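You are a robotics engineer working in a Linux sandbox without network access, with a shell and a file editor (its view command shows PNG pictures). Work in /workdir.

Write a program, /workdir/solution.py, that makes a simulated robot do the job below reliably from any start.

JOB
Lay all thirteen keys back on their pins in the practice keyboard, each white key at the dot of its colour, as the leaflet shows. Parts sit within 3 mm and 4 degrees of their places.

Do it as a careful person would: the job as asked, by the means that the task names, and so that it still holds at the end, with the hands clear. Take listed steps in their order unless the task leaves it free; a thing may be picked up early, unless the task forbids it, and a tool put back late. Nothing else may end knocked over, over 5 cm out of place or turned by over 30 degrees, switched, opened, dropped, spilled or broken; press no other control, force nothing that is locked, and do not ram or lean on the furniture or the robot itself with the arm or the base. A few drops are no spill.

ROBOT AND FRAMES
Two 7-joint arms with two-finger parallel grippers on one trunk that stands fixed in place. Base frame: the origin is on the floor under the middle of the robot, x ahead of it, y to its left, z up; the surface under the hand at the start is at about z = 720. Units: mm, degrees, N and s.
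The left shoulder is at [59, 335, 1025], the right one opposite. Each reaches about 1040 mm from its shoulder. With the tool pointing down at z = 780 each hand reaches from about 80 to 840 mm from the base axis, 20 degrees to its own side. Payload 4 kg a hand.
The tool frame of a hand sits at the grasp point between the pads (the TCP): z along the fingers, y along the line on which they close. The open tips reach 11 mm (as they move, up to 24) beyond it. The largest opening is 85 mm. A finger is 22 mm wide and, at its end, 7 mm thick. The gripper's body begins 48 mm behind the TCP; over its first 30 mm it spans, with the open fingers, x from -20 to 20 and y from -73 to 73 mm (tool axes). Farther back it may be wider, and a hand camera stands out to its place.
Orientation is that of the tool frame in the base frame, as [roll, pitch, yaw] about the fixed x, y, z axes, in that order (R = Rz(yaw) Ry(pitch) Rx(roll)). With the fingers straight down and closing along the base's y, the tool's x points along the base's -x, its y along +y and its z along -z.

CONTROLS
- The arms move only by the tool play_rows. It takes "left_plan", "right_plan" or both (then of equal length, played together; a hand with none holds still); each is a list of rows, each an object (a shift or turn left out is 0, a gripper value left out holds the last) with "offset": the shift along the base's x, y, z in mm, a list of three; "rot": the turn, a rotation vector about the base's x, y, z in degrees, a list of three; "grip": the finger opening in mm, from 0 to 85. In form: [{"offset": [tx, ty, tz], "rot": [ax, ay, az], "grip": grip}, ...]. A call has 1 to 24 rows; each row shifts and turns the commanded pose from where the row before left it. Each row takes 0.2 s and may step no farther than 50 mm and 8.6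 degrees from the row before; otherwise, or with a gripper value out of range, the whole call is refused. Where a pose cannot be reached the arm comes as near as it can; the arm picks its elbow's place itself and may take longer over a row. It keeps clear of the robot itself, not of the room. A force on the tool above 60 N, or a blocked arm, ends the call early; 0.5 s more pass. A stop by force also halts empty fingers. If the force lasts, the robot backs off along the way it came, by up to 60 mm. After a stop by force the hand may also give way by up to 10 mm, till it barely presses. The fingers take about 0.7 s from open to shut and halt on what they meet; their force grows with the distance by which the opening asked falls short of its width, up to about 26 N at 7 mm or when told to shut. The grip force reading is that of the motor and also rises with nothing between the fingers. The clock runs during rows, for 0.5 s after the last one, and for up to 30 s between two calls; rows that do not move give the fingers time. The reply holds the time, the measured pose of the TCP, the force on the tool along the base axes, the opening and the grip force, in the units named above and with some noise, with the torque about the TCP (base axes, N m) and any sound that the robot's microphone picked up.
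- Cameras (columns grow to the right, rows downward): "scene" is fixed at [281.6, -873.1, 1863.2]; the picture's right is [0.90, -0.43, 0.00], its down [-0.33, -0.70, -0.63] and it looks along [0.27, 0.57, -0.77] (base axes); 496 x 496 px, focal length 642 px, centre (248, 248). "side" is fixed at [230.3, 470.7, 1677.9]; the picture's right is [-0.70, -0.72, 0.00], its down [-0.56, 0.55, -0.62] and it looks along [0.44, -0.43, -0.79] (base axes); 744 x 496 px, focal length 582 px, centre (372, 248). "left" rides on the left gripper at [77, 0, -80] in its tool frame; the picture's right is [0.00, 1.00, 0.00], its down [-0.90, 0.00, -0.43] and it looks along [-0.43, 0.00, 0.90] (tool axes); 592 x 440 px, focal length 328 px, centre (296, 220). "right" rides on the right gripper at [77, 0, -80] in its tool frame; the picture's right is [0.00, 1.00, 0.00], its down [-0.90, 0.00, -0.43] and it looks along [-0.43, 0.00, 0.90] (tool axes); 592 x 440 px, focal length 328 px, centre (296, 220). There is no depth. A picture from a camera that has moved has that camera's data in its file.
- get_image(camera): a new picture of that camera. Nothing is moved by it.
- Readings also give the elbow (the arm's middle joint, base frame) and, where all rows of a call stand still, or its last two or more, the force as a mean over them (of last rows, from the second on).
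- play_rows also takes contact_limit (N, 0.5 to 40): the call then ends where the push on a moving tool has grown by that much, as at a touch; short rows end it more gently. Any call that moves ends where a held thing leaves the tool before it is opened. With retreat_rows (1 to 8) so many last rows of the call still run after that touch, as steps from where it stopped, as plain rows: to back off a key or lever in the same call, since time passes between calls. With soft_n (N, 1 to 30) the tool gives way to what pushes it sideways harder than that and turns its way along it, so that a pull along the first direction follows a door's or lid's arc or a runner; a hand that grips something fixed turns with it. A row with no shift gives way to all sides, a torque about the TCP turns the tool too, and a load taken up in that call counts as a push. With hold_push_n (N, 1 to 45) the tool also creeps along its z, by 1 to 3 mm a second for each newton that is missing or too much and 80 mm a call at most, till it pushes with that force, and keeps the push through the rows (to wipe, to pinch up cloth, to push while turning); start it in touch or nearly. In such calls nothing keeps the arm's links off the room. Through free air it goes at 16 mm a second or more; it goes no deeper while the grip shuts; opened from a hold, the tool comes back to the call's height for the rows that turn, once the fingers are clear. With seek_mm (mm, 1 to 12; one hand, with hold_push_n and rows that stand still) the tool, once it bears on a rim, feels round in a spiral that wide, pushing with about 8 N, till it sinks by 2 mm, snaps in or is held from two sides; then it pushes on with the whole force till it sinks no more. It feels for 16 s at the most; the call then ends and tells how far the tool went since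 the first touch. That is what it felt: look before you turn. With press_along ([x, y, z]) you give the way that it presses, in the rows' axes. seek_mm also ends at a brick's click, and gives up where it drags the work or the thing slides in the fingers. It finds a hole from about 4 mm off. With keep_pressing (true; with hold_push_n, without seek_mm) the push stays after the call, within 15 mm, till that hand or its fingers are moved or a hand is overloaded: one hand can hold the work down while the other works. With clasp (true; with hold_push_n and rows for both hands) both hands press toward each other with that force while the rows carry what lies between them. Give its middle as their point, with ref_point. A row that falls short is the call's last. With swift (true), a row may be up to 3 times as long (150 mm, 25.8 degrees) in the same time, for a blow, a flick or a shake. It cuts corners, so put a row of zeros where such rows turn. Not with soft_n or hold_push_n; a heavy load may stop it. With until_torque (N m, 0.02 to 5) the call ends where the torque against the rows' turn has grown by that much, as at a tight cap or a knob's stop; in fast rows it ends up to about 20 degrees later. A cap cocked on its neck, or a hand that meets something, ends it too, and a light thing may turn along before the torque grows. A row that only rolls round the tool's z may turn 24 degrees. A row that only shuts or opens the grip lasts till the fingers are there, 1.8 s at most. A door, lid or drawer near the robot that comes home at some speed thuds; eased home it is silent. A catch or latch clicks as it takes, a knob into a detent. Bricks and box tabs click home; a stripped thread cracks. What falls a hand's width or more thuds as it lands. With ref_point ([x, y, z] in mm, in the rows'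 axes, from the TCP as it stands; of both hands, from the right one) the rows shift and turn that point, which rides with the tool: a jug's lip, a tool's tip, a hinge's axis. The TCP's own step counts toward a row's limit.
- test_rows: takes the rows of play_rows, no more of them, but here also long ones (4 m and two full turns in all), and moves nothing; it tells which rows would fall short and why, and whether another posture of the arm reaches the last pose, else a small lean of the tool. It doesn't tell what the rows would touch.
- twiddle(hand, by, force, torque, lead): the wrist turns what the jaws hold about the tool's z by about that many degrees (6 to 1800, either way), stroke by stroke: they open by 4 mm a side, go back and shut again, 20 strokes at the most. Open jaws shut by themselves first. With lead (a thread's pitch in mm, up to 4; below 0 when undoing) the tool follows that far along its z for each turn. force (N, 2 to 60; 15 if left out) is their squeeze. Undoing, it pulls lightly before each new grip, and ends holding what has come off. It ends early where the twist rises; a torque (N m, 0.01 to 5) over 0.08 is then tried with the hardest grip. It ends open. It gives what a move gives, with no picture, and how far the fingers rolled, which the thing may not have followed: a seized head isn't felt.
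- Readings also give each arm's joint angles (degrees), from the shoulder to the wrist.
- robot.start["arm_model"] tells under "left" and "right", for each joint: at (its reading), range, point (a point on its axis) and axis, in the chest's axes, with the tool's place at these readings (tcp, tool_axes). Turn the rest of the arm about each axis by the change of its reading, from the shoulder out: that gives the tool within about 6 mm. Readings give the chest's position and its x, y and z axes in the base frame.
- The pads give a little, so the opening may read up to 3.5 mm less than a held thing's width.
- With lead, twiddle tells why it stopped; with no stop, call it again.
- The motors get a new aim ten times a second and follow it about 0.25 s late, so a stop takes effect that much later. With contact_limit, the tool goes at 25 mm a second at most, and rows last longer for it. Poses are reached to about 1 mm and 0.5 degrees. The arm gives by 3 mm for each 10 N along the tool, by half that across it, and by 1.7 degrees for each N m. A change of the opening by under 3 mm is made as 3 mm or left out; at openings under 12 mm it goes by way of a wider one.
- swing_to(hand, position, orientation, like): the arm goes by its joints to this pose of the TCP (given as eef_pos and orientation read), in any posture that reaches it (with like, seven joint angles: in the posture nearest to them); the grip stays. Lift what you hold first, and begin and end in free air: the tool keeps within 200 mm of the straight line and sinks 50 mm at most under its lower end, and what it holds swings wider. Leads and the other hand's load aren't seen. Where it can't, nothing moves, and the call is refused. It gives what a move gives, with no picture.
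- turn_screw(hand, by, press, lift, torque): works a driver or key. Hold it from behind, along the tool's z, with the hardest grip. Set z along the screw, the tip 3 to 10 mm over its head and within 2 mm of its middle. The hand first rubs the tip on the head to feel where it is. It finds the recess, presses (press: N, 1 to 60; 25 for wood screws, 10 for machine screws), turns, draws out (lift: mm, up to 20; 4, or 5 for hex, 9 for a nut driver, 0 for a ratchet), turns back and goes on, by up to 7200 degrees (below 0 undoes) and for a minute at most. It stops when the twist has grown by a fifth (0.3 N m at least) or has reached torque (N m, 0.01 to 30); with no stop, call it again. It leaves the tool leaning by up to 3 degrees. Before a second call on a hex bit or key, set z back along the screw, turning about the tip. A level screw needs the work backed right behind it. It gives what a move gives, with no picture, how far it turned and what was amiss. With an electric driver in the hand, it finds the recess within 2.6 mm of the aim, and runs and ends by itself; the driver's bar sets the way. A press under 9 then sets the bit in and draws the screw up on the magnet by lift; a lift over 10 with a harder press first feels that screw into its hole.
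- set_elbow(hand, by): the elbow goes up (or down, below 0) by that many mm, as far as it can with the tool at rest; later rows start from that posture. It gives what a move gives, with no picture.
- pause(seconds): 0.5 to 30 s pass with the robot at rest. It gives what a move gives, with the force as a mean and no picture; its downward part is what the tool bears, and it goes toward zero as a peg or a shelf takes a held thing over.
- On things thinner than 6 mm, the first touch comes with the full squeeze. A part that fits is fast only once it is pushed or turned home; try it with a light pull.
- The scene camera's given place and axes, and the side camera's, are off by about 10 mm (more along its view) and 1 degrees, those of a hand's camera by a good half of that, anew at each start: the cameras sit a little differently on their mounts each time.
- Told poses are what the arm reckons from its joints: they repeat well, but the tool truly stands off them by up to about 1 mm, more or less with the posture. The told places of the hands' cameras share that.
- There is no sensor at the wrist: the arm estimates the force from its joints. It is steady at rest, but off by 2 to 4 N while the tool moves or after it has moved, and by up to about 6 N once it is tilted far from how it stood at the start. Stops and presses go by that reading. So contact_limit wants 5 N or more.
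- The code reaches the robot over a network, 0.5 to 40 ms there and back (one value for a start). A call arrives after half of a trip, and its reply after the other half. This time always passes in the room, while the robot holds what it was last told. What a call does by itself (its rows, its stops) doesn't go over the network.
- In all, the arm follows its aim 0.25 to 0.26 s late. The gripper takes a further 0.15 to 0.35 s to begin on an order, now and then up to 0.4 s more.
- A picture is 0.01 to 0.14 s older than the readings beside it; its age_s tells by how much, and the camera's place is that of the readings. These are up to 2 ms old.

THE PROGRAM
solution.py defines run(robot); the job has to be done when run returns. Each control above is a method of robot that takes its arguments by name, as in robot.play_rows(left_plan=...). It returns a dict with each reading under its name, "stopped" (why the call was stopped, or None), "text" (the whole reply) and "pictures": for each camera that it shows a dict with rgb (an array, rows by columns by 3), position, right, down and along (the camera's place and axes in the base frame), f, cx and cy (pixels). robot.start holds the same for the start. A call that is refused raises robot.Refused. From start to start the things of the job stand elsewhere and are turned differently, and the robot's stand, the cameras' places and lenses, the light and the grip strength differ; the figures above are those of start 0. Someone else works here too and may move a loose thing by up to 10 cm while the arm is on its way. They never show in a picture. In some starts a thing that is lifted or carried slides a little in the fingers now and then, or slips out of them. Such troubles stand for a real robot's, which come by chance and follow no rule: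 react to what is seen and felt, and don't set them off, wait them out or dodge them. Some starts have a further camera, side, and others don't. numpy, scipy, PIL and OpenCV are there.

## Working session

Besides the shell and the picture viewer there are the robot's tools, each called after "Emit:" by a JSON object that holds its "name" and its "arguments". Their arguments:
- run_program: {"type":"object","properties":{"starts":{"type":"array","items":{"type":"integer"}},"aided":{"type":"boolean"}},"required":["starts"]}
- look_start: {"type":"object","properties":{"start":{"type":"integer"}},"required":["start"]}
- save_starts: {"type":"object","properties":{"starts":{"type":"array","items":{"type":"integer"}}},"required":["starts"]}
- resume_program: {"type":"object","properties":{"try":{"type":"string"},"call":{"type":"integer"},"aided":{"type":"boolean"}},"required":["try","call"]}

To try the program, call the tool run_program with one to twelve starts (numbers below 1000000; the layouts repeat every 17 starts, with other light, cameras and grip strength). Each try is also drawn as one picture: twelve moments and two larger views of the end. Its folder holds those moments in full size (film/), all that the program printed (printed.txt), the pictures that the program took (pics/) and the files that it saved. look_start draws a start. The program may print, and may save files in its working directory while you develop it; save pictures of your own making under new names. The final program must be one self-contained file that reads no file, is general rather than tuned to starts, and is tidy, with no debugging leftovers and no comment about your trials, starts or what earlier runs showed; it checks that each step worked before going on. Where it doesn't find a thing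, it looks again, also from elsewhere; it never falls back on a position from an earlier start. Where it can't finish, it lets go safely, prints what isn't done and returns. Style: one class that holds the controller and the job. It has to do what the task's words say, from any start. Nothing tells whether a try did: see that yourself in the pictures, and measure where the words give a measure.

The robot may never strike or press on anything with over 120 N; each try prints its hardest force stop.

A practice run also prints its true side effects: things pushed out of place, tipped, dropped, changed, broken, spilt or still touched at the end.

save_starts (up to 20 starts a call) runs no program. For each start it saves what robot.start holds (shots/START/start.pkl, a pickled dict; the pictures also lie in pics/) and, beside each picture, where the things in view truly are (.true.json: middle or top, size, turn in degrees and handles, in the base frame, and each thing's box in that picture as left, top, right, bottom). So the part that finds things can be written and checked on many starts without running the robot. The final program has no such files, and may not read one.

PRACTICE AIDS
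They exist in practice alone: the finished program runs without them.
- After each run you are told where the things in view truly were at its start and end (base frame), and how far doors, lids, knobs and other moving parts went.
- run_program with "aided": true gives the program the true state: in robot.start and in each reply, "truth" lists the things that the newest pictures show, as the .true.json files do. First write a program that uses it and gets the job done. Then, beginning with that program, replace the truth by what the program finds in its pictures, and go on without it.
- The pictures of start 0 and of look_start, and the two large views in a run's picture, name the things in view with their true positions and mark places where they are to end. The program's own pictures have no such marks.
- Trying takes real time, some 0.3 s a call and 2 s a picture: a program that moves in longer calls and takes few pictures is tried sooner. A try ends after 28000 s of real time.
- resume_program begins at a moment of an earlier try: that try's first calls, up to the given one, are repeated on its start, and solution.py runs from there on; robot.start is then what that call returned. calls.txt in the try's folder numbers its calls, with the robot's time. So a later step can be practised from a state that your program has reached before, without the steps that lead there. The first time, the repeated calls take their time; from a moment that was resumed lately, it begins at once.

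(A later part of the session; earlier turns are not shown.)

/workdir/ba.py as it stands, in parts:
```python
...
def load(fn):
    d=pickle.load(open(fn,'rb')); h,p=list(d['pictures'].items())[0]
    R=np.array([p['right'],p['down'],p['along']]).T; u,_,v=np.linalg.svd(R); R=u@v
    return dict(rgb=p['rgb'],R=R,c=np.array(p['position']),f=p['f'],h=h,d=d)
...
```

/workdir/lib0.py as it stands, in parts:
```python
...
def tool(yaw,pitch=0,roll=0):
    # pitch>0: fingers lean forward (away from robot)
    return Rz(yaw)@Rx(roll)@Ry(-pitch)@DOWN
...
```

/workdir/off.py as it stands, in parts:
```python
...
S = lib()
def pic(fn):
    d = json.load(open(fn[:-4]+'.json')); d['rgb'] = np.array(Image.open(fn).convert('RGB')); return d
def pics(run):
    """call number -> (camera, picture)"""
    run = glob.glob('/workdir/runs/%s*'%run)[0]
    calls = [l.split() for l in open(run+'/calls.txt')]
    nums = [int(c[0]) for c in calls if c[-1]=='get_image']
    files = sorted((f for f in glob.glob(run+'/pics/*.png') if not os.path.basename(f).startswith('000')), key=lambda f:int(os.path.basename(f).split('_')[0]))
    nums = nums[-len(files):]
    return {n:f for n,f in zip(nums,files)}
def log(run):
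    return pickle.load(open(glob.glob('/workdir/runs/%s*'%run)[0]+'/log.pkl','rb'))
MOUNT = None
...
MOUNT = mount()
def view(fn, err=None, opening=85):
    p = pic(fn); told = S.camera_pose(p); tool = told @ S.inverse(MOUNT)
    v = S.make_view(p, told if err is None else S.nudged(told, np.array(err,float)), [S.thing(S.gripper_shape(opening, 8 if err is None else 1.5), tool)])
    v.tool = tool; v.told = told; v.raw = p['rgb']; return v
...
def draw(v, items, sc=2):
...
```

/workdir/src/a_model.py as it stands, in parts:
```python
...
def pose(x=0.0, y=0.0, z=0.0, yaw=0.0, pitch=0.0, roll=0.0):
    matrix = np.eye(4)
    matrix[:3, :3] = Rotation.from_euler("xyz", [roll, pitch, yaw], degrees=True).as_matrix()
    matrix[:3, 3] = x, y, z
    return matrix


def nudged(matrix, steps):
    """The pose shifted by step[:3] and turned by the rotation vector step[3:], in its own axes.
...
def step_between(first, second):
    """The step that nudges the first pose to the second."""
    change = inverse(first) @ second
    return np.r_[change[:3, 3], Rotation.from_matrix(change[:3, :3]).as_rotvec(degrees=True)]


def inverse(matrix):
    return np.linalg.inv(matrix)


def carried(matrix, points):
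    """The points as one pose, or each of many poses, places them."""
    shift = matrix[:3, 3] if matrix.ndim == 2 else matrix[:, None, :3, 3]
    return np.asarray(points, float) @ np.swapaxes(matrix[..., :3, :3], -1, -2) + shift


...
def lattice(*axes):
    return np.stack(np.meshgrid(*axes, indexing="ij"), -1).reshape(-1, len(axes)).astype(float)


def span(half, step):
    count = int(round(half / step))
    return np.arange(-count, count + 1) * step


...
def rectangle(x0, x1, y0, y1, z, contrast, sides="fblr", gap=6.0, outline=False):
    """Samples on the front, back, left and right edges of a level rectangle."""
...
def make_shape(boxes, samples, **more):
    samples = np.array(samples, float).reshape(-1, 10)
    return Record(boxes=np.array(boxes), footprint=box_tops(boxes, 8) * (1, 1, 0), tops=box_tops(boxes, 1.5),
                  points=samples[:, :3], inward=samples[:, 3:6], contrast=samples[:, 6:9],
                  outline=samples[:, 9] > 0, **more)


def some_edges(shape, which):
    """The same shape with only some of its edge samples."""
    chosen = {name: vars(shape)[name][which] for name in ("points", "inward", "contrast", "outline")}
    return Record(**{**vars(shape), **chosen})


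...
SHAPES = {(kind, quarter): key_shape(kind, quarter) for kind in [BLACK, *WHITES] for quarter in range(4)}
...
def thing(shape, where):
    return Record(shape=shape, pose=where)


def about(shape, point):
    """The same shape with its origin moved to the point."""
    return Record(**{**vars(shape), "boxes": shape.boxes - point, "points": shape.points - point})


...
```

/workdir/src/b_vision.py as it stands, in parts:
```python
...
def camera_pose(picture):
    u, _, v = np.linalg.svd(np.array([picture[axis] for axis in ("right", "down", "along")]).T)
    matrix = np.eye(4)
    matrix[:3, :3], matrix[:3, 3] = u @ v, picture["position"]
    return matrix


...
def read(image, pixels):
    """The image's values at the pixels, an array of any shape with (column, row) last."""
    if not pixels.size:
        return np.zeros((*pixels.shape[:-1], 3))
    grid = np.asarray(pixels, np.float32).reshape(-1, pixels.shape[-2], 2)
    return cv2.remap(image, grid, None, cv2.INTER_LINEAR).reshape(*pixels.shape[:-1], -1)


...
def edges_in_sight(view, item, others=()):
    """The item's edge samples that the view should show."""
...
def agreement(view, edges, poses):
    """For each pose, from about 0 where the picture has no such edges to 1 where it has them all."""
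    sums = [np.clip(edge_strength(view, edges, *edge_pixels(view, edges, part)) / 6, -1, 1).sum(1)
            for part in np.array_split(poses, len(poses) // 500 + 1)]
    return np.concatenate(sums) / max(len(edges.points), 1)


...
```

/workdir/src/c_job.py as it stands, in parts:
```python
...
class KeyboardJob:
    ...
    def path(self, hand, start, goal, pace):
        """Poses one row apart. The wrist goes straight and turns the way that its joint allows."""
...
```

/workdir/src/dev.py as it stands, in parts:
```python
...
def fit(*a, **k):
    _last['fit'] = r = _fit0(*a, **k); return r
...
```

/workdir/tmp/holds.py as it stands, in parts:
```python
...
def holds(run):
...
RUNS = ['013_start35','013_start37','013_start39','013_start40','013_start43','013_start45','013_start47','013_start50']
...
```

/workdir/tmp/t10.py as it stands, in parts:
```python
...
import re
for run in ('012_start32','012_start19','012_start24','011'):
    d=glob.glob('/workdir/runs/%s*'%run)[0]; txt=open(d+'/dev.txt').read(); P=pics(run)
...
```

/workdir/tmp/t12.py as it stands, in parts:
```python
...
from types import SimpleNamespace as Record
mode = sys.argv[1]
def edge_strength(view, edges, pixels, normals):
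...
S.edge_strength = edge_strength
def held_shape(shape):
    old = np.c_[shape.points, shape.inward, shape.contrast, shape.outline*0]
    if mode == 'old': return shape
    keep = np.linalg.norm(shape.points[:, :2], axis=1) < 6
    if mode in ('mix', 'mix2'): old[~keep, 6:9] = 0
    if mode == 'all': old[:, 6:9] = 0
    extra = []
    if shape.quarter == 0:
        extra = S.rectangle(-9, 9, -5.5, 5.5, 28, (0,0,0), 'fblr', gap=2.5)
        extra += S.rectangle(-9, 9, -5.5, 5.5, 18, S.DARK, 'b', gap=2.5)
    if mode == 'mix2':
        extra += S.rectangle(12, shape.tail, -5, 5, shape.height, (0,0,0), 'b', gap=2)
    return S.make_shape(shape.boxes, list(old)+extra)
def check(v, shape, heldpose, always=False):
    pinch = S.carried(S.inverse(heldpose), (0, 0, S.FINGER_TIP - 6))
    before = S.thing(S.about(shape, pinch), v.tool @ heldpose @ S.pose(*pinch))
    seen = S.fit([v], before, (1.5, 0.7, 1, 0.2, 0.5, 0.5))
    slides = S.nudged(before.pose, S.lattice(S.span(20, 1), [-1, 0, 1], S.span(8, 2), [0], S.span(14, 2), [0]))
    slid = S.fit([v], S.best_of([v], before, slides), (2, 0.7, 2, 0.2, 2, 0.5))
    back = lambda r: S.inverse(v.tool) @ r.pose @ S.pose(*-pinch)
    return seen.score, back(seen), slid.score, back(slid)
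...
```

View /workdir/tmp/o.png

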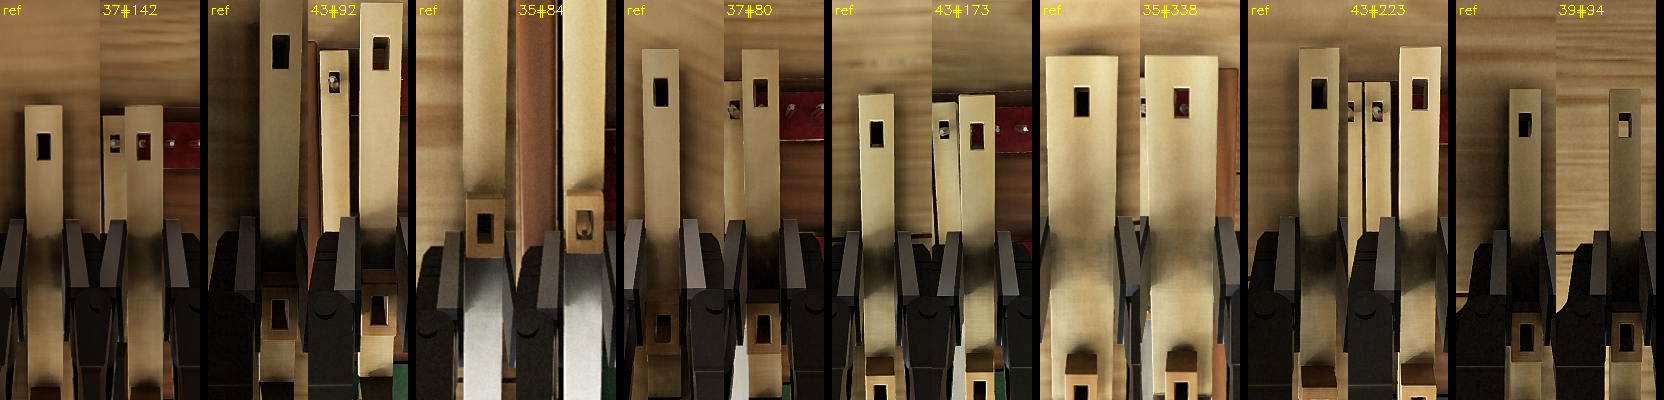

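```bash
cd /workdir && grep -E "check_hold" runs/011_start0/dev.txt | cut -c1-150 | awk '{print $1,$4,$7,$8,$9,$13,$14,$15,$16,$17}' | head -40; for r in 19 21 24 32; do echo $r; grep -E "check_hold" runs/012_start$r/dev.txt | sed -E 's/.*view([0-9]+).*s=(\S+) .*<(\S+) \S+ (\S+)\|\S+ (\S+) .*/\1:\2,\3,\4,\5/' | tr '\n' ' '; echo; done
```

```text
#66 view66) s=1.00 n=54 w=12.7 <39.3 -0.3 31.2|180.0 -15.1 -0.1>
#69 view69) s=0.97 n=54 w=12.7 <39.3 -0.3 31.1|180.0 -15.1 -0.1>
#81 view81) s=0.95 n=57 w=12.0 <10.0 -0.4 30.9|-180.0 -15.5 -0.1>
#84 view84) s=1.00 n=57 w=12.0 <10.0 -0.3 30.8|-180.0 -15.4 -0.1>
#97 view97) s=0.81 n=37 w=12.7 <42.3 0.1 32.3|-180.0 -15.0 -0.1>
#100 view100) s=1.00 n=38 w=12.7 <42.2 0.1 31.9|-180.0 -15.0 -0.2>
#115 view115) s=0.78 n=53 w=12.0 <21.6 -0.3 31.5|-180.0 -15.1 -0.2>
#118 view118) s=1.00 n=53 w=12.0 <21.5 -0.3 31.3|-180.0 -15.2 -0.3>
#130 view130) s=0.91 n=58 w=12.7 <40.6 -0.4 35.2|-180.0 -10.4 -0.1>
#133 view133) s=1.00 n=58 w=12.7 <40.6 -0.3 35.0|-180.0 -10.4 -0.2>
#148 view148) s=0.92 n=37 w=12.0 <40.8 -0.1 22.0|-180.0 -23.0 0.1>
#151 view151) s=0.95 n=37 w=12.0 <40.3 -0.2 24.0|-180.0 -23.4 0.3>
#164 view164) s=0.96 n=55 w=12.0 <14.0 -0.3 31.7|-180.0 -15.3 -0.2>
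#167 view167) s=1.00 n=55 w=12.0 <13.9 -0.3 31.6|-180.0 -15.2 -0.2>
#179 view179) s=0.93 n=49 w=12.0 <41.0 -0.3 32.1|180.0 -20.0 -0.1>
#182 view182) s=1.00 n=49 w=12.0 <41.0 -0.3 32.2|180.0 -20.0 -0.1>
#195 view195) s=0.80 n=53 w=12.0 <21.8 0.1 30.9|-180.0 -15.1 0.0>
#198 view198) s=1.00 n=53 w=12.0 <21.7 0.1 30.8|-180.0 -15.1 -0.1>
#226 view226) s=0.91 n=34 w=12.0 <49.7 -0.0 30.7|180.0 -14.8 0.2>
#229 view229) s=1.00 n=35 w=12.0 <49.6 0.1 30.4|180.0 -14.8 0.1>
#249 view249) s=0.85 n=48 w=12.0 <29.7 0.1 30.7|-180.0 -14.8 -0.1>
#252 view252) s=1.00 n=48 w=12.0 <29.7 0.1 30.6|-180.0 -14.6 -0.2>
#265 view265) s=1.00 n=46 w=12.0 <39.2 -0.2 32.5|-180.0 -25.3 -0.4>
#268 view268) s=1.00 n=46 w=12.0 <39.2 -0.2 32.4|-180.0 -25.4 -0.4>
#304 view304) s=0.90 n=38 w=22.0 <46.1 -0.0 31.1|-180.0 -15.0 0.1>
#307 view307) s=1.00 n=38 w=22.0 <46.1 0.0 30.8|-180.0 -15.0 0.1>
19
38:1.00,37.7,28.2,-15.2 41:1.00,37.7,27.9,-15.1 53:0.76,9.3,26.9,-14.8 56:0.93,9.2,26.8,-14.8 68:0.81,42.0,27.1,-15.0 71:1.00,41.9,26.9,-15.0 83:0.82,21.2,28.4,-15.1 86:1.00,21.1,28.3,-15.0 98:0.81,42.3,28.5,-15.0 101:1.00,42.2,28.3,-15.0 113:0.86,39.6,29.0,-23.0 116:1.00,39.5,29.0,-23.2 128:0.81,12.7,28.3,-15.1 131:1.00,12.6,28.2,-15.1 160:0.88,41.9,27.7,-15.0 163:1.00,41.8,27.5,-14.9 175:0.81,21.4,27.5,-11.6 178:1.00,21.3,27.6,-11.9 190:0.91,42.0,27.6,-15.0 193:1.00,42.0,27.6,-15.0 205:0.82,20.9,28.5,-15.1 208:1.00,20.9,28.4,-15.1 220:0.92,41.8,28.0,-15.1 223:1.00,41.8,27.9,-15.0 235:0.93,42.3,28.6,-14.1 238:1.00,42.4,28.1,-13.4 
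21
42:1.00,-27.1,28.6,-25.0 45:1.00,-27.0,27.9,-24.8 57:0.81,-9.8,28.2,-45.1 60:0.98,-9.7,27.8,-45.2 75:0.72,42.1,27.8,-14.9 78:1.00,42.1,28.0,-15.0 90:0.97,-52.7,35.9,-14.9 93:0.98,-52.6,36.2,-14.7 105:0.84,41.7,29.2,-15.1 108:1.00,41.6,29.2,-15.3 120:0.86,42.8,28.8,-14.8 123:1.00,42.8,28.3,-14.7 135:0.93,12.7,28.5,-15.1 138:1.00,12.6,28.4,-15.1 150:0.90,41.6,29.3,-14.7 153:1.00,41.6,29.3,-14.9 165:0.78,21.5,29.6,-15.1 168:1.00,21.5,29.6,-15.2 180:0.91,50.2,28.5,-14.9 183:1.00,50.2,28.4,-14.8 195:0.87,20.6,28.7,-15.2 198:1.00,20.5,28.6,-15.4 213:0.99,41.9,28.4,-15.1 216:1.00,41.9,28.5,-15.1 228:0.97,41.8,28.1,-15.0 231:1.00,41.8,28.2,-15.0 
24
47:0.96,56.2,26.9,-0.3 50:0.96,56.0,26.6,-0.1 65:1.00,10.7,28.3,-10.2 68:1.00,10.7,29.7,-10.1 82:0.94,42.2,28.1,-5.4 85:0.96,42.1,28.0,-5.4 99:0.84,32.1,29.7,-9.4 102:0.92,32.1,29.6,-9.0 119:0.88,56.7,32.6,-5.4 122:0.93,55.7,29.4,-2.8 139:1.00,44.3,28.0,-10.2 142:1.00,44.3,27.9,-10.1 157:0.93,24.9,27.0,-4.9 160:0.96,24.8,26.8,-4.7 174:0.90,41.9,27.6,-5.0 177:1.00,41.9,27.5,-4.9 191:1.00,20.4,26.7,-5.0 194:1.00,20.4,26.6,-4.9 209:0.97,42.5,28.0,-5.2 212:0.99,42.4,27.8,-5.0 227:0.83,20.3,27.4,-5.2 230:1.00,20.3,27.3,-5.1 244:1.00,44.0,28.4,-9.6 247:1.00,44.2,28.2,-9.1 262:0.83,63.3,26.9,-5.0 265:0.95,63.3,27.1,-4.7 
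32
53:1.00,-27.5,29.2,-29.9 56:1.00,-27.5,29.0,-29.9 83:0.93,-62.2,28.5,-39.8 86:0.87,-63.4,33.1,-38.4 100:0.89,42.2,27.9,-15.1 103:1.00,42.1,27.8,-15.0 115:0.92,21.0,28.1,-15.1 118:1.00,20.9,28.0,-15.2 130:0.95,43.6,35.5,-10.0 133:1.00,43.5,35.5,-9.9 145:0.97,42.5,29.2,-14.2 148:1.00,42.8,29.0,-13.6 160:0.88,13.2,28.0,-15.3 163:1.00,13.2,27.9,-15.4 175:1.00,41.8,28.4,-15.0 178:1.00,41.8,28.4,-14.9 190:0.83,21.5,28.5,-15.1 193:1.00,21.5,28.4,-15.2 205:1.00,42.1,28.1,-15.2 208:1.00,42.1,28.0,-15.3 220:0.86,20.5,28.2,-15.0 223:1.00,20.5,28.1,-15.1 275:1.00,42.5,28.0,-15.2 278:1.00,42.5,27.9,-15.2 290:1.00,34.3,27.7,-15.3 293:1.00,34.2,27.6,-15.4 
```

```bash
cd /workdir && grep -E "^#14[0-9]|^#15[01]" runs/011_start0/dev.txt | cut -c1-200; grep -E "^#11[0-6] " runs/012_start19/dev.txt | cut -c1-200; cat > tmp/t15.py <<'E'
import sys; sys.path.insert(0,'/workdir')
from off import *
ims=[]
for run, ns in (('011_start0',(139,141,142,143,148,151)),('012_start19',(104,106,107,108,113,116))):
    P = pics(run)
    for n in ns:
        if n in P:
            im = cv2.imread(P[n])[:, 216:376].copy(); cv2.putText(im,str(n),(2,14),0,0.45,(0,255,255),1); ims.append(im)
cv2.imwrite('/workdir/tmp/o.png', np.hstack(ims))
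E
python3 tmp/t15.py
```

```text
#140 t301 swing(left, <396.1 438.9 1003.1|180.0 -10.0 15.0>) -> True 
#145 t311 take(F/0<680.1 -465.9 720.0|-0.0 0.0 -13.7> s=1.00 n=115, plan(right c=16.1 tip=[48.  0.  9.] 180.0 -15.0 0.0>)) -> True s=1.00 n=93 w=12.0 q=[-11.9, 57.5, 0.8, 72.0, -0.4, 35.7, -1.1]
#148 t317 check_hold(right, view148) -> True s=0.92 n=37 w=12.0 F=[0.7, 2.1, -0.2] <40.8 -0.1 22.0|-180.0 -23.0 0.1>
#148 t317 frame_in(view148, <652.9 -42.3 720.0|-0.0 0.0 -5.6>) -> <653.5 -42.9 720.4|0.0 0.1 -6.4> s=0.87 n=192
#151 t320 check_hold(right, view151) -> True s=0.95 n=37 w=12.0 F=[-1.2, 2.6, 3.2] <40.3 -0.2 24.0|-180.0 -23.4 0.3>
#151 t320 on_pins(5, <680.4 -28.6 767.3|-0.3 0.7 -6.7>) -> True 
#151 t320 lower_onto_pins(right, 5) -> True 
#110 t209 take(F/0<800.5 279.4 720.0|-0.0 0.0 41.0> s=1.00 n=115, plan(left c=20.1 tip=[48.  0.  8.] 180.0 -25.0 0.0>)) -> True s=1.00 n=87 w=12.2 q=[19.2, 72.3, 31.1, 45.5, -12.6, 49.7, -47.2]
#113 t215 check_hold(left, view113) -> True s=0.86 n=48 w=12.2 F=[1.1, -0.1, -2.0] <39.6 0.0 29.0|-180.0 -23.0 0.4>
#113 t215 frame_in(view113, <490.6 520.8 720.0|-0.0 0.0 41.9>) -> <490.3 521.5 720.1|-0.0 0.0 41.8> s=0.97 n=163
#116 t219 check_hold(left, view116) -> True s=1.00 n=48 w=12.2 F=[1.4, -0.1, -1.6] <39.5 0.0 29.0|-180.0 -23.2 0.4>
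#116 t219 on_pins(5, <498.4 551.8 762.5|0.1 -0.3 41.6>) -> True 
#116 t219 lower_onto_pins(left, 5) -> True 
```

View /workdir/tmp/o.png

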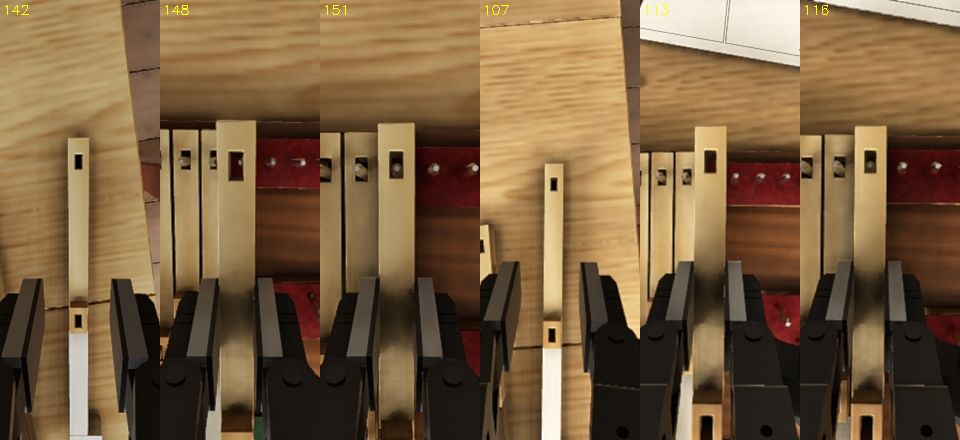

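```bash
cd /workdir && sed -i 's/\]\[::2\]/]/' tmp/t12.py && (python3 tmp/t12.py all) > tmp/a.txt 2>&1 &
cd /workdir && sleep 1; (python3 tmp/t12.py mix) > tmp/b.txt 2>&1; wait; cat tmp/a.txt tmp/b.txt
python3 - <<'E'
import pickle, numpy as np
np.set_printoptions(precision=2, suppress=True, linewidth=170)
for m in ('all','mix'):
    R = pickle.load(open('/workdir/tmp/t12_%s.pkl'%m,'rb'))
    print(m, 'worst same:', [(r['id'], r['q'], round(r['a'],2), round(r['b'],2)) for r in sorted(R, key=lambda r: r['a']-r['b'])[:6]], [(r['id'], r['q'], round(r['a'],2)) for r in sorted(R, key=lambda r: r['a'])[:6]])
    for th in (0.05,0.08,0.12):
        miss = [r for r in R if r['e']-r['c'] < th and r['i']==1]
        print(th, 'false alarms', sum(r['b']-r['a']>=th for r in R), 'of', len(R), '; undetected', len(miss), 'err of these', np.percentile([r['ec'] for r in miss],[50,90,100],axis=0).ravel())
E
```

```text
all look 0 104 same [0.63 0.71 0.86] err [0.61 0.28 1.01 1.5  0.72 2.32] | gain [0.01 0.19 0.26]
      synthetic: kept [0.6  0.88 0.97] slid [0.67 0.75 0.88] err [ 0.53  0.17  2.02  2.26  0.38  8.11  5.61  0.71 18.56]
all look 1 104 same [0.68 0.77 0.89] err [0.41 0.24 1.08 1.43 0.4  2.73] | gain [0.01 0.21 0.24]
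      synthetic: kept [0.64 0.89 0.99] slid [0.75 0.83 0.91] err [ 0.49  0.15  2.15  2.79  0.37  8.4   6.74  1.11 18.29]
all look 2 101 same [0.65 0.83 0.91] err [0.62 0.2  1.2  1.44 0.35 2.22] | gain [0.   0.15 0.24]
      synthetic: kept [0.63 0.9  1.  ] slid [0.71 0.84 0.94] err [ 0.47  0.15  1.95  2.43  0.44  8.7   5.14  0.72 20.29]
mix look 0 104 same [0.45 0.65 0.86] err [0.64 0.28 1.03 1.51 0.73 2.27] | gain [0.   0.24 0.34]
      synthetic: kept [0.54 0.83 0.97] slid [0.54 0.71 0.89] err [ 0.55  0.16  2.06  2.72  0.35  7.98  5.6   1.08 18.56]
mix look 1 104 same [0.59 0.73 0.89] err [0.65 0.27 1.11 1.43 0.4  2.73] | gain [0.01 0.21 0.3 ]
      synthetic: kept [0.59 0.89 0.99] slid [0.75 0.76 0.9 ] err [ 0.55  0.14  1.93  2.64  0.34  8.98  6.74  1.18 19.86]
mix look 2 101 same [0.57 0.75 0.91] err [0.72 0.21 1.21 1.43 0.55 2.23] | gain [0.   0.19 0.32]
      synthetic: kept [0.58 0.85 1.  ] slid [0.64 0.77 0.94] err [ 0.46  0.13  1.88  2.9   0.4   8.26  9.86  0.83 23.34]
all worst same: [('40#257', 0, np.float64(0.7), np.float64(0.95)), ('40#219', 0, np.float64(0.63), np.float64(0.87)), ('40#224', 0, np.float64(0.65), np.float64(0.89)), ('40#99', 0, np.float64(0.76), np.float64(1.0)), ('40#97', 0, np.float64(0.72), np.float64(0.96)), ('40#160', 0, np.float64(0.77), np.float64(1.0))] [('40#219', 0, np.float64(0.63)), ('37#278', 0, np.float64(0.65)), ('40#224', 0, np.float64(0.65)), ('45#102', 0, np.float64(0.67)), ('40#221', 0, np.float64(0.68)), ('40#257', 0, np.float64(0.7))]
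0.05 false alarms 61 of 309 ; undetected 6 err of these [0.56 0.28 3.35 1.32 0.58 8.28 1.58 0.72 9.91]
0.08 false alarms 36 of 309 ; undetected 13 err of these [0.78 0.27 4.1  1.58 0.5  7.04 3.56 0.72 9.91]
0.12 false alarms 24 of 309 ; undetected 20 err of these [ 0.86  0.26  4.97  3.05  0.45  9.26  8.15  0.72 11.93]
mix worst same: [('40#219', 0, np.float64(0.53), np.float64(0.87)), ('40#224', 0, np.float64(0.57), np.float64(0.89)), ('40#257', 0, np.float64(0.65), np.float64(0.95)), ('40#221', 0, np.float64(0.59), np.float64(0.9)), ('40#99', 0, np.float64(0.71), np.float64(1.0)), ('40#97', 0, np.float64(0.68), np.float64(0.96))] [('43#130', 0, np.float64(0.45)), ('40#219', 0, np.float64(0.53)), ('45#102', 0, np.float64(0.56)), ('40#224', 0, np.float64(0.57)), ('40#221', 0, np.float64(0.59)), ('43#135', 0, np.float64(0.62))]
0.05 false alarms 58 of 309 ; undetected 5 err of these [0.35 0.27 3.32 0.96 0.61 7.32 1.09 0.72 9.95]
0.08 false alarms 35 of 309 ; undetected 11 err of these [0.77 0.27 4.16 3.53 0.49 9.74 4.44 0.72 9.95]
0.12 false alarms 25 of 309 ; undetected 17 err of these [ 0.78  0.26  4.16  3.9   0.46  9.82  8.33  0.72 11.63]
```

```bash
cd /workdir && cat > tmp/t16.py <<'E'
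import sys; sys.path.insert(0,'/workdir'); sys.path.insert(0,'/workdir/tmp')
want = sys.argv[1:]; sys.argv = ['', 'all']
exec(open('/workdir/tmp/t12.py').read().split('rng =')[0])
ims=[]
for r in RUNS:
    if not any(w[:2]==r[-2:] for w in want): continue
    for h in holds(r):
        for lk in h['looks']:
            if '%s#%d'%(r[-2:], lk['n']) in want:
                shape = held_shape(S.SHAPES[h['kind'], h['quarter']]); v = view(lk['fn'], lk['err'], lk['w'])
                ref = S.inverse(h['looks'][0]['grasp'])
                a, pa, b, pb = check(v, shape, ref)
                print(lk['n'], h['kind'], '%.2f %.2f'%(a,b), fmt(S.inverse(ref)), S.step_between(ref, pa), S.step_between(ref, pb))
                for p in (ref, pb): ims.append(draw(v, [S.thing(shape, v.tool@p)], 2)[120:, 500:700, ::-1])
cv2.imwrite('/workdir/tmp/o.png', np.hstack(ims))
E
python3 tmp/t16.py 40#99 40#160 40#257 40#224
```

```text
99 D 0.76 1.00 <41.9 -0.2 28.8|180.0 -15.2 -0.1> [-0.17  0.32  0.55 -0.02  0.24 -0.01] [-3.55  0.43 -0.93 -0.01  0.27 -0.03]
160 F 0.72 1.00 <42.0 -0.2 27.9|-180.0 -15.0 0.0> [-0.12  0.2  -0.12 -0.01  0.05  0.11] [-3.32  0.3  -1.28 -0.01 -0.59  0.05]
224 black 0.66 0.88 <21.5 -0.3 28.1|180.0 -15.2 0.2> [ 0.05  0.23  0.07 -0.01 -0.06  0.11] [-1.5   0.19 -4.22 -0.01 -6.87  0.04]
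257 black 0.71 0.95 <21.1 -0.2 28.2|180.0 -15.3 -0.1> [-0.    0.26 -1.32 -0.01  0.08  0.15] [-3.03  0.36 -2.16 -0.02 -1.89  0.05]
```

View /workdir/tmp/o.png

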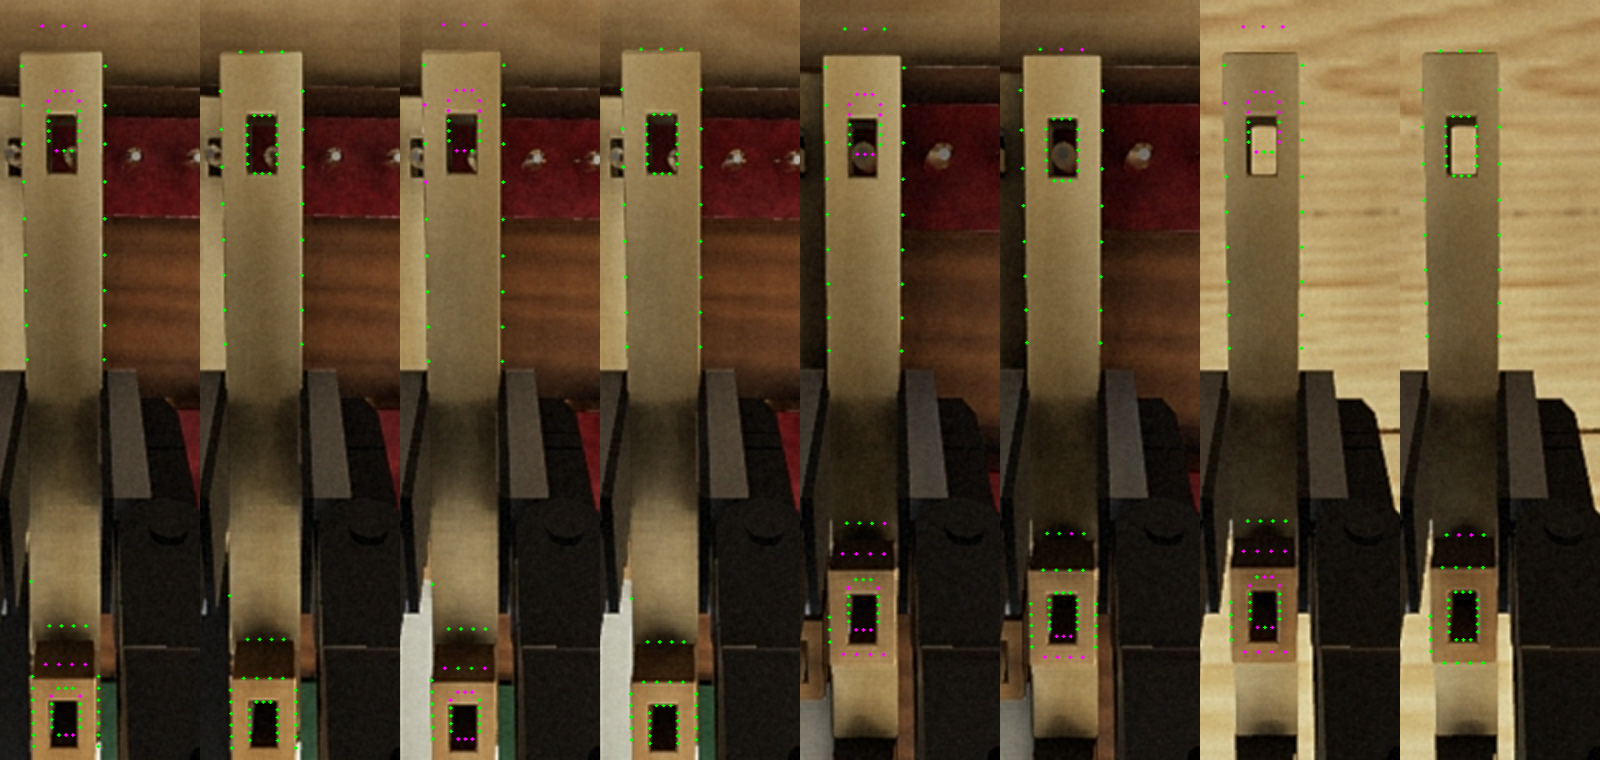

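```bash
cd /workdir && grep -E "calibrate|^#(8[0-9]|9[0-9]|10[0-9]) " runs/013_start40/dev.txt | cut -c1-220; python3 - <<'E'
import sys; sys.path.insert(0,'/workdir')
from off import *
L = log('013_start40')
for n in range(87, 100):
    name, kw, out = L[n-1]
    h = 'left' if 'left_plan' in kw else 'right'
    if name == 'play_rows':
        pl = kw[h+'_plan']; print(n, h, len(pl), np.sum([r.get('offset',[0,0,0]) for r in pl],0), out[h+'_eef_pos'], out[h+'_orientation'], out[h+'_ft_force'], out[h+'_gripper_width'])
    else: print(n, name)
E
```

```text
#18 t40 calibrate(right) -> True [ 4.48  8.68  2.58 -0.11  0.11 -0.11] <665.9 -50.9 720.0|0.0 0.0 -1.4>
#34 t75 calibrate(left) -> True [-3.74 -4.61 10.04 -0.2   0.24 -0.38] <665.5 -51.9 720.0|0.0 0.0 -0.6>
#82 t166 check_hold(left, view82) -> True s=0.89 n=59 w=11.9 F=[-0.1, 0.2, 0.4] <5.2 0.9 27.9|179.9 -15.3 -0.6>
#82 t166 on_pins(1, <713.7 18.7 763.1|0.0 -0.1 -0.4>) -> True 
#82 t166 lower_onto_pins(left, 1) -> True 
#86 t172 frame_in(view86, <666.7 -52.8 720.0|0.0 0.0 -0.7>) -> <665.8 -51.5 720.0|-0.0 0.0 -0.5> s=0.90 n=431
#86 t172 sits(view86, 1) -> True s=1.00 n=73 [ 0.15 -0.22 -0.21  0.02 -0.36  0.05]
#86 t172 inspect([1]) -> True 
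#86 t172 lay(black/0<810.5 443.7 720.0|-0.0 -0.0 3.4> s=1.00 n=76, plan(left c=16.8 tip=[11.  0.  6.] 180.0 -15.0 0.0>)) -> True 
#86 t172 next_action() -> [lay{'place': 2} D/0<704.9 -346.3 720.0|-0.0 0.0 1.8> s=1.00 n=115 plan(right c=19.3 tip=[48.  0.  6.] 180.0 -15.0 0.0>)] 
#95 t188 check_hold(right, view95) -> True s=1.00 n=51 w=12.9 F=[0.4, -1.3, 0.0] <41.9 -0.2 28.8|-180.0 -15.2 -0.1>
#95 t188 take(D/0<705.1 -345.9 720.0|-0.0 0.0 1.8> s=1.00 n=115, plan(right c=19.3 tip=[48.  0.  6.] 180.0 -15.0 0.0>)) -> True s=1.00 n=51 w=12.9 q=[7.6, 59.6, 19.3, 70.0, -27.6, 39.4, 21.5]
#97 t190 check_hold(right, view97) -> False s=0.38 n=56 w=12.9 F=[-0.3, -1.1, 0.1] <41.9 -0.2 28.8|-180.0 -15.2 -0.1>
#99 t194 check_hold(right, view99) -> True s=0.80 n=51 w=12.9 F=[-0.5, -0.6, 0.1] <41.9 -0.1 28.8|-180.0 -15.2 -0.0>
#99 t194 frame_in(view99, <665.8 -51.5 720.0|-0.0 0.0 -0.5>) -> <665.8 -50.8 720.5|-0.0 0.1 -1.5> s=0.95 n=123
#102 t198 check_hold(right, view102) -> True s=1.00 n=51 w=12.9 F=[-0.4, -0.8, 0.6] <41.9 -0.1 28.7|-180.0 -15.1 -0.0>
#102 t198 on_pins(2, <693.1 6.7 761.8|0.1 -0.1 -1.4>) -> True 
#102 t198 lower_onto_pins(right, 2) -> True 
#106 t204 frame_in(view106, <665.8 -50.8 720.0|0.0 0.0 -1.5>) -> <666.0 -50.9 720.0|0.0 0.0 -1.4> s=0.90 n=424
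#106 t204 sits(view106, 2) -> True s=1.00 n=105 [ 0.28 -0.3   0.48 -0.11  0.02 -0.  ]
#106 t204 inspect([2]) -> True 
#106 t204 lay(D/0<705.1 -345.9 720.0|-0.0 0.0 1.8> s=1.00 n=115, plan(right c=19.3 tip=[48.  0.  6.] 180.0 -15.0 0.0>)) -> True 
#106 t204 next_action() -> [lay{'place': 3} black/0<757.0 305.6 720.0|-0.0 -0.0 0.2> s=1.00 n=79 plan(left c=17.5 tip=[27.  0.  6.] 180.0 -15.0 0.0>)] 
87 left 21 [-208.37  472.77   57.86] [395.9, 439.0, 1002.5] [-179.9, -10.0, 14.9] [-0.4, 0.0, 0.8] 84.7
88 right 15 [ 350.75   94.   -162.59] [747.0, -345.1, 840.7] [180.0, -15.1, 1.7] [0.0, -1.9, -0.2] 25.2
89 get_image
90 right 5 [  0.07   0.27 -52.04] [746.8, -344.0, 788.8] [180.0, -15.1, 1.7] [-1.0, -0.6, 0.4] 25.2
91 get_image
92 right 3 [  0.1   -0.1  -10.06] [747.1, -344.4, 778.8] [180.0, -15.1, 1.7] [-0.2, -0.7, -0.2] 25.2
93 right 10 [ -0.03  -0.06 -30.06] [747.0, -344.4, 749.2] [180.0, -15.1, 1.7] [-0.1, -1.1, 0.1] 25.2
94 right 3 [0 0 0] [747.0, -344.5, 749.3] [180.0, -15.1, 1.7] [0.4, -1.3, 0.0] 12.9
95 get_image
96 right 7 [ 0.    0.   81.93] [746.9, -344.3, 831.0] [180.0, -15.1, 1.7] [-0.3, -1.1, 0.1] 12.9
97 get_image
98 right 16 [-13.2  350.91   0.07] [733.4, 5.8, 831.0] [-179.9, -15.2, -0.5] [-0.5, -0.6, 0.1] 12.9
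99 get_image
```

```bash
cd /workdir && python3 - <<'E'
s = open('off.py').read()
s = s.replace('''def view(fn, err=None, opening=85):
    p = pic(fn); told = S.camera_pose(p); tool = told @ S.inverse(MOUNT)''','''import functools
@functools.cache
def run_mount(run, hand):
    run = os.path.basename(run); L = log(run); ms = []
    for n, fn in pics(run).items():
        if fn.endswith(hand + '.png') and n >= 2 and n - 2 < len(L) and L[n-2][0] == 'play_rows' and L[n-2][2] and len(ms) < 9:
            o = L[n-2][2]; r, p, y = o[hand + '_orientation']
            ms.append(S.step_between(MOUNT, S.inverse(S.pose(*o[hand + '_eef_pos'], y, p, r)) @ S.camera_pose(json.load(open(fn[:-4] + '.json')))))
    return S.nudged(MOUNT, np.median(ms, axis=0))
def view(fn, err=None, opening=85):
    p = pic(fn); told = S.camera_pose(p)
    tool = told @ S.inverse(run_mount(os.path.dirname(os.path.dirname(fn)), fn[:-4].split('_')[-1]) if '/runs/' in fn else MOUNT)''')
open('off.py','w').write(s)
E
(python3 tmp/t12.py all;python3 tmp/t12.py old) > tmp/a.txt 2>&1 &
cd /workdir && sleep 1; (python3 tmp/t12.py mix; python3 tmp/t12.py mix2) > tmp/b.txt 2>&1; wait; cat tmp/a.txt tmp/b.txt
cat > tmp/t17.py <<'E'
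import pickle, numpy as np, sys
np.set_printoptions(precision=2, suppress=True, linewidth=170)
for m in sys.argv[1:]:
    R = pickle.load(open('/workdir/tmp/t12_%s.pkl'%m,'rb'))
    print(m, 'worst same:', ['%s %.2f %.2f'%(r['id'], r['a'], r['b']) for r in sorted(R, key=lambda r: r['a']-r['b'])[:5]], ['%s/%d %.2f'%(r['id'], r['q'], r['a']) for r in sorted(R, key=lambda r: r['a'])[:5]])
    for th in (0.05,0.08,0.12):
        miss = [r for r in R if r['e']-r['c'] < th and r['i']==1]
        print(th, 'false alarms', sum(r['b']-r['a']>=th for r in R), 'of', len(R), '; undetected', len(miss), 'err of these', np.percentile([r['ec'] for r in miss],[50,90,100],axis=0).ravel())
E
python3 tmp/t17.py all mix mix2
```

```text
all look 0 104 same [0.63 0.71 0.88] err [0.28 0.28 0.56 0.4  0.76 2.14] | gain [0.   0.09 0.19]
      synthetic: kept [0.59 0.85 0.91] slid [0.69 0.75 0.89] err [ 0.41  0.15  1.84  2.11  0.34  8.43  5.65  0.82 18.57]
all look 1 104 same [0.76 0.81 0.91] err [0.14 0.24 0.48 0.28 0.48 2.48] | gain [0.01 0.07 0.11]
      synthetic: kept [0.65 0.9  0.99] slid [0.77 0.82 0.91] err [ 0.25  0.13  1.76  1.98  0.36  7.58  8.49  1.14 23.6 ]
all look 2 101 same [0.82 0.84 0.93] err [0.17 0.19 0.79 0.67 0.37 1.88] | gain [0.   0.08 0.13]
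      synthetic: kept [0.65 0.92 1.  ] slid [0.71 0.84 0.94] err [ 0.42  0.12  2.26  2.12  0.45  8.73  6.26  1.67 18.75]
old look 0 104 same [-0.16 -0.05  0.29] err [0.51 0.32 0.69 0.66 1.11 1.55] | gain [0.04 0.43 0.66]
      synthetic: kept [0.13 0.59 0.82] slid [-0.19  0.15  0.42] err [ 2.31  0.38  8.49 11.73  1.12 20.45 18.85  2.24 29.52]
old look 1 104 same [0.22 0.69 0.94] err [0.18 0.22 0.52 0.56 0.52 1.68] | gain [0.   0.05 0.13]
      synthetic: kept [0.54 0.91 1.  ] slid [0.27 0.72 0.95] err [ 0.14  0.11  0.84  1.2   0.29  5.35  5.05  0.87 23.13]
old look 2 101 same [0.72 0.92 1.  ] err [0.24 0.2  0.6  0.7  0.49 1.84] | gain [0.   0.02 0.14]
      synthetic: kept [0.57 0.92 1.  ] slid [0.67 0.83 1.  ] err [ 0.14  0.09  0.88  1.16  0.25  4.73  7.56  0.78 21.72]
mix look 0 104 same [0.48 0.64 0.88] err [0.29 0.3  0.6  0.43 0.76 2.14] | gain [0.   0.1  0.21]
      synthetic: kept [0.55 0.84 0.94] slid [0.58 0.71 0.88] err [ 0.45  0.16  2.09  2.12  0.34  8.29  5.63  0.87 18.58]
mix look 1 104 same [0.72 0.78 0.91] err [0.14 0.24 0.45 0.28 0.48 2.48] | gain [0.   0.08 0.14]
      synthetic: kept [0.59 0.9  0.99] slid [0.75 0.79 0.91] err [ 0.24  0.11  1.58  1.65  0.31  7.76  8.49  1.18 23.61]
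mix look 2 101 same [0.58 0.82 0.93] err [0.17 0.2  0.64 0.67 0.55 1.87] | gain [0.   0.08 0.16]
      synthetic: kept [0.59 0.89 1.  ] slid [0.74 0.78 0.94] err [ 0.33  0.12  1.58  2.04  0.33  8.09  7.15  0.87 18.74]
mix2 look 0 104 same [0.52 0.66 0.88] err [0.35 0.3  0.74 0.46 0.76 1.67] | gain [0.   0.1  0.22]
      synthetic: kept [0.53 0.83 0.95] slid [0.59 0.71 0.88] err [ 0.43  0.15  1.96  2.09  0.34  7.87  5.57  0.78 18.61]
mix2 look 1 104 same [0.7  0.79 0.91] err [0.18 0.25 0.49 0.52 0.48 2.33] | gain [0.   0.07 0.15]
      synthetic: kept [0.57 0.9  1.  ] slid [0.77 0.81 0.91] err [ 0.17  0.12  1.4   1.85  0.37  8.81  8.43  1.47 23.66]
mix2 look 2 101 same [0.61 0.83 0.93] err [0.2  0.2  0.69 0.72 0.55 1.81] | gain [0.   0.07 0.15]
      synthetic: kept [0.56 0.86 1.  ] slid [0.65 0.79 0.94] err [ 0.26  0.12  1.35  2.36  0.33  8.15  7.08  0.84 18.77]
all worst same: ['35#240 0.65 0.84', '45#318 0.63 0.81', '45#323 0.82 0.95', '40#185 0.84 0.95', '45#240 0.77 0.88'] ['45#318/0 0.63', '35#240/0 0.65', '37#278/0 0.65', '45#102/0 0.66', '45#218/0 0.69']
0.05 false alarms 42 of 309 ; undetected 7 err of these [1.43 0.27 3.38 1.93 0.54 7.49 2.11 0.66 7.73]
0.08 false alarms 15 of 309 ; undetected 13 err of these [0.89 0.28 5.84 2.05 0.52 7.24 3.52 0.66 7.73]
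0.12 false alarms 3 of 309 ; undetected 22 err of these [ 1.09  0.28  5.06  3.18  0.53  9.1   8.11  0.79 12.03]
mix worst same: ['43#130 0.48 0.69', '35#240 0.65 0.84', '43#135 0.58 0.74', '45#318 0.63 0.78', '37#256 0.63 0.78'] ['43#130/0 0.48', '45#102/0 0.56', '43#135/0 0.58', '39#56/0 0.58', '45#318/0 0.63']
0.05 false alarms 43 of 309 ; undetected 5 err of these [0.8  0.2  3.02 1.84 0.58 5.98 2.11 0.66 7.73]
0.08 false alarms 17 of 309 ; undetected 10 err of these [0.7  0.25 3.2  2.25 0.47 6.96 3.55 0.66 7.73]
0.12 false alarms 7 of 309 ; undetected 19 err of these [ 0.8   0.27  4.06  3.74  0.46  8.96  8.36  0.66 11.63]
mix2 worst same: ['43#130 0.52 0.73', '37#256 0.66 0.81', '37#258 0.70 0.86', '43#135 0.61 0.76', '35#240 0.69 0.83'] ['43#130/0 0.52', '45#102/0 0.58', '43#135/0 0.61', '39#56/0 0.61', '37#77/0 0.64']
0.05 false alarms 36 of 309 ; undetected 5 err of these [0.82 0.2  3.38 1.73 0.59 6.26 2.11 0.66 7.73]
0.08 false alarms 15 of 309 ; undetected 8 err of these [0.73 0.21 3.04 2.54 0.53 6.56 3.55 0.66 7.73]
0.12 false alarms 8 of 309 ; undetected 10 err of these [0.43 0.22 3.48 2.25 0.68 6.22 3.55 0.86 7.73]
```

```bash
cd /workdir && cat > tmp/t18.py <<'E'
import sys, time; sys.path.insert(0,'/workdir'); sys.path.insert(0,'/workdir/tmp')
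mode = sys.argv[1]; sys.argv = ['', 'all']
exec(open('/workdir/tmp/t12.py').read().split('def held_shape')[0].replace('mode = sys.argv[1]',''))
def held_shape(shape):
    old = np.c_[shape.points, shape.inward, shape.contrast, shape.outline*0]
    keep = np.linalg.norm(shape.points[:, :2], axis=1) < 6
    if mode == 'mix': old[~keep, 6:9] = 0
    else: old[:, 6:9] = 0
    extra = S.rectangle(-9, 9, -5.5, 5.5, 28, (0,0,0), 'fblr', gap=2.5) + S.rectangle(-9, 9, -5.5, 5.5, 18, (0,0,0), 'fb', gap=2.5)
    return S.make_shape(shape.boxes, list(old)+extra)
def check(v, shape, heldpose):
    pinch = S.carried(S.inverse(heldpose), (0, 0, S.FINGER_TIP - 6))
    before = S.thing(S.about(shape, pinch), v.tool @ heldpose @ S.pose(*pinch))
    steps = S.lattice(S.span(6, 0.5), [0], S.span(3, 1), [0], S.span(4, 1), [0])
    slides = S.nudged(before.pose, steps)
    e = S.edges_in_sight(v, before)
    sc = S.agreement(v, e, slides) - np.abs(steps) @ (0.01, 0, 0.015, 0, 0.015, 0)
    seen = S.fit([v], S.thing(before.shape, slides[sc.argmax()]), (1.5, 0.7, 1, 0.2, 0.5, 0.5))
    e = S.edges_in_sight(v, seen); c = S.some_edges(e, e.inward[:,0] != 0)
    return seen.score, S.agreement(v, c, seen.pose[None])[0], len(c.points), S.inverse(v.tool) @ seen.pose @ S.pose(*-pinch)
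rng = np.random.default_rng(0); res = []
H = [h for r in RUNS for h in holds(r) if len(h['looks'])>=4 and h['quarter']==0]
for h in H:
    shape = held_shape(S.SHAPES[h['kind'], 0])
    lk = h['looks'][0]; v = view(lk['fn'], lk['err'], lk['w'])
    s0, c0, n0, ref = check(v, shape, S.inverse(lk['grasp']))
    def errs(p): return np.abs(S.carried(S.inverse(ref) @ p, [(0,0,0),(90,0,0)]) - [(0,0,0),(90,0,0)]).max(0)
    for i, lk in enumerate(h['looks'][2:4]):
        v = view(lk['fn'], lk['err'], lk['w'])
        a, ac, n, pa = check(v, shape, ref)
        pinch = S.carried(S.inverse(ref), (0, 0, S.FINGER_TIP - 6))
        r = dict(id='%s#%d'%(h['run'][-2:], lk['n']), i=i, c0=c0, a=a, ac=ac, n=n, ea=errs(pa))
        for name, size in (('small', (4,0,2,0,3,0)), ('big', (15,0,6,0,14,0))):
            d = rng.uniform(-1,1,6)*size
            b, bc, n, pb = check(v, shape, ref @ S.pose(*pinch) @ S.nudged(np.eye(4), d) @ S.pose(*-pinch))
            r[name] = (b, bc, *errs(pb))
        res.append(r)
pc = lambda k, ps: np.percentile([r[k] for r in res], ps, axis=0)
print(mode, len(res), 'grip cross', pc('c0',[0,5,50]), 'same', pc('a',[0,5,50]), 'cross', pc('ac',[0,2,5,50]), 'n', pc('n',[0,50]), 'err', pc('ea',[90,100]).ravel())
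print([ '%s %.2f'%(r['id'], r['ac']) for r in sorted(res, key=lambda r:r['ac'])[:8]])
for name in ('small','big'):
    A = np.array([r[name] for r in res])
    for th in (0.6,0.7,0.8):
        ok = A[:,1] > th
        print(name, th, 'accepted', ok.sum(), 'err', np.percentile(A[ok,2:],[50,90,100],axis=0).ravel(), 'bad accepted', np.sum(ok & ((A[:,2]>3.5)|(A[:,4]>12))))
E
python3 tmp/t18.py all > tmp/a.txt 2>&1 & python3 tmp/t18.py mix > tmp/b.txt 2>&1; wait; cat tmp/a.txt tmp/b.txt
```

```text
all 202 grip cross [0.83 0.86 0.97] same [0.88 0.92 0.98] cross [0.78 0.83 0.85 0.97] n [ 9.  20.5] err [0.18 0.21 1.07 0.55 0.47 2.83]
['43#95 0.78', '47#190 0.80', '37#63 0.81', '43#281 0.83', '37#258 0.83', '40#224 0.84', '45#124 0.84', '45#127 0.84']
small 0.6 accepted 202 err [0.16 0.12 1.14 0.52 0.25 2.54 1.58 0.69 7.26] bad accepted 0
small 0.7 accepted 202 err [0.16 0.12 1.14 0.52 0.25 2.54 1.58 0.69 7.26] bad accepted 0
small 0.8 accepted 199 err [0.16 0.11 1.13 0.53 0.25 2.56 1.58 0.58 7.26] bad accepted 0
big 0.6 accepted 131 err [ 1.77  0.24  6.88  8.08  0.6  12.08 14.71  1.6  16.  ] bad accepted 38
big 0.7 accepted 86 err [ 1.34  0.22  5.59  4.95  0.6  12.5  11.89  1.6  16.  ] bad accepted 20
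big 0.8 accepted 56 err [ 0.74  0.18  4.46  2.66  0.43  9.82  8.73  1.16 12.97] bad accepted 5
mix 202 grip cross [0.75 0.85 0.97] same [0.73 0.88 0.98] cross [0.75 0.83 0.85 0.97] n [ 9.  20.5] err [0.18 0.22 1.08 0.93 0.47 3.46]
['45#104 0.75', '45#107 0.75', '37#258 0.77', '37#63 0.81', '43#281 0.83', '40#224 0.84', '45#124 0.84', '45#127 0.84']
small 0.6 accepted 202 err [0.16 0.12 1.13 0.56 0.27 2.65 3.83 0.69 7.48] bad accepted 1
small 0.7 accepted 200 err [0.16 0.12 1.12 0.54 0.27 2.55 3.37 0.69 7.48] bad accepted 0
small 0.8 accepted 197 err [0.16 0.12 1.06 0.53 0.25 2.57 3.37 0.58 7.48] bad accepted 0
big 0.6 accepted 114 err [ 1.67  0.22  6.33  8.81  0.56 12.41 15.25  1.6  16.02] bad accepted 30
big 0.7 accepted 83 err [ 1.27  0.21  5.36  4.63  0.49 12.89 11.91  1.6  16.02] bad accepted 17
big 0.8 accepted 54 err [ 0.79  0.19  4.44  2.33  0.42  9.8   8.73  1.14 12.97] bad accepted 4
```

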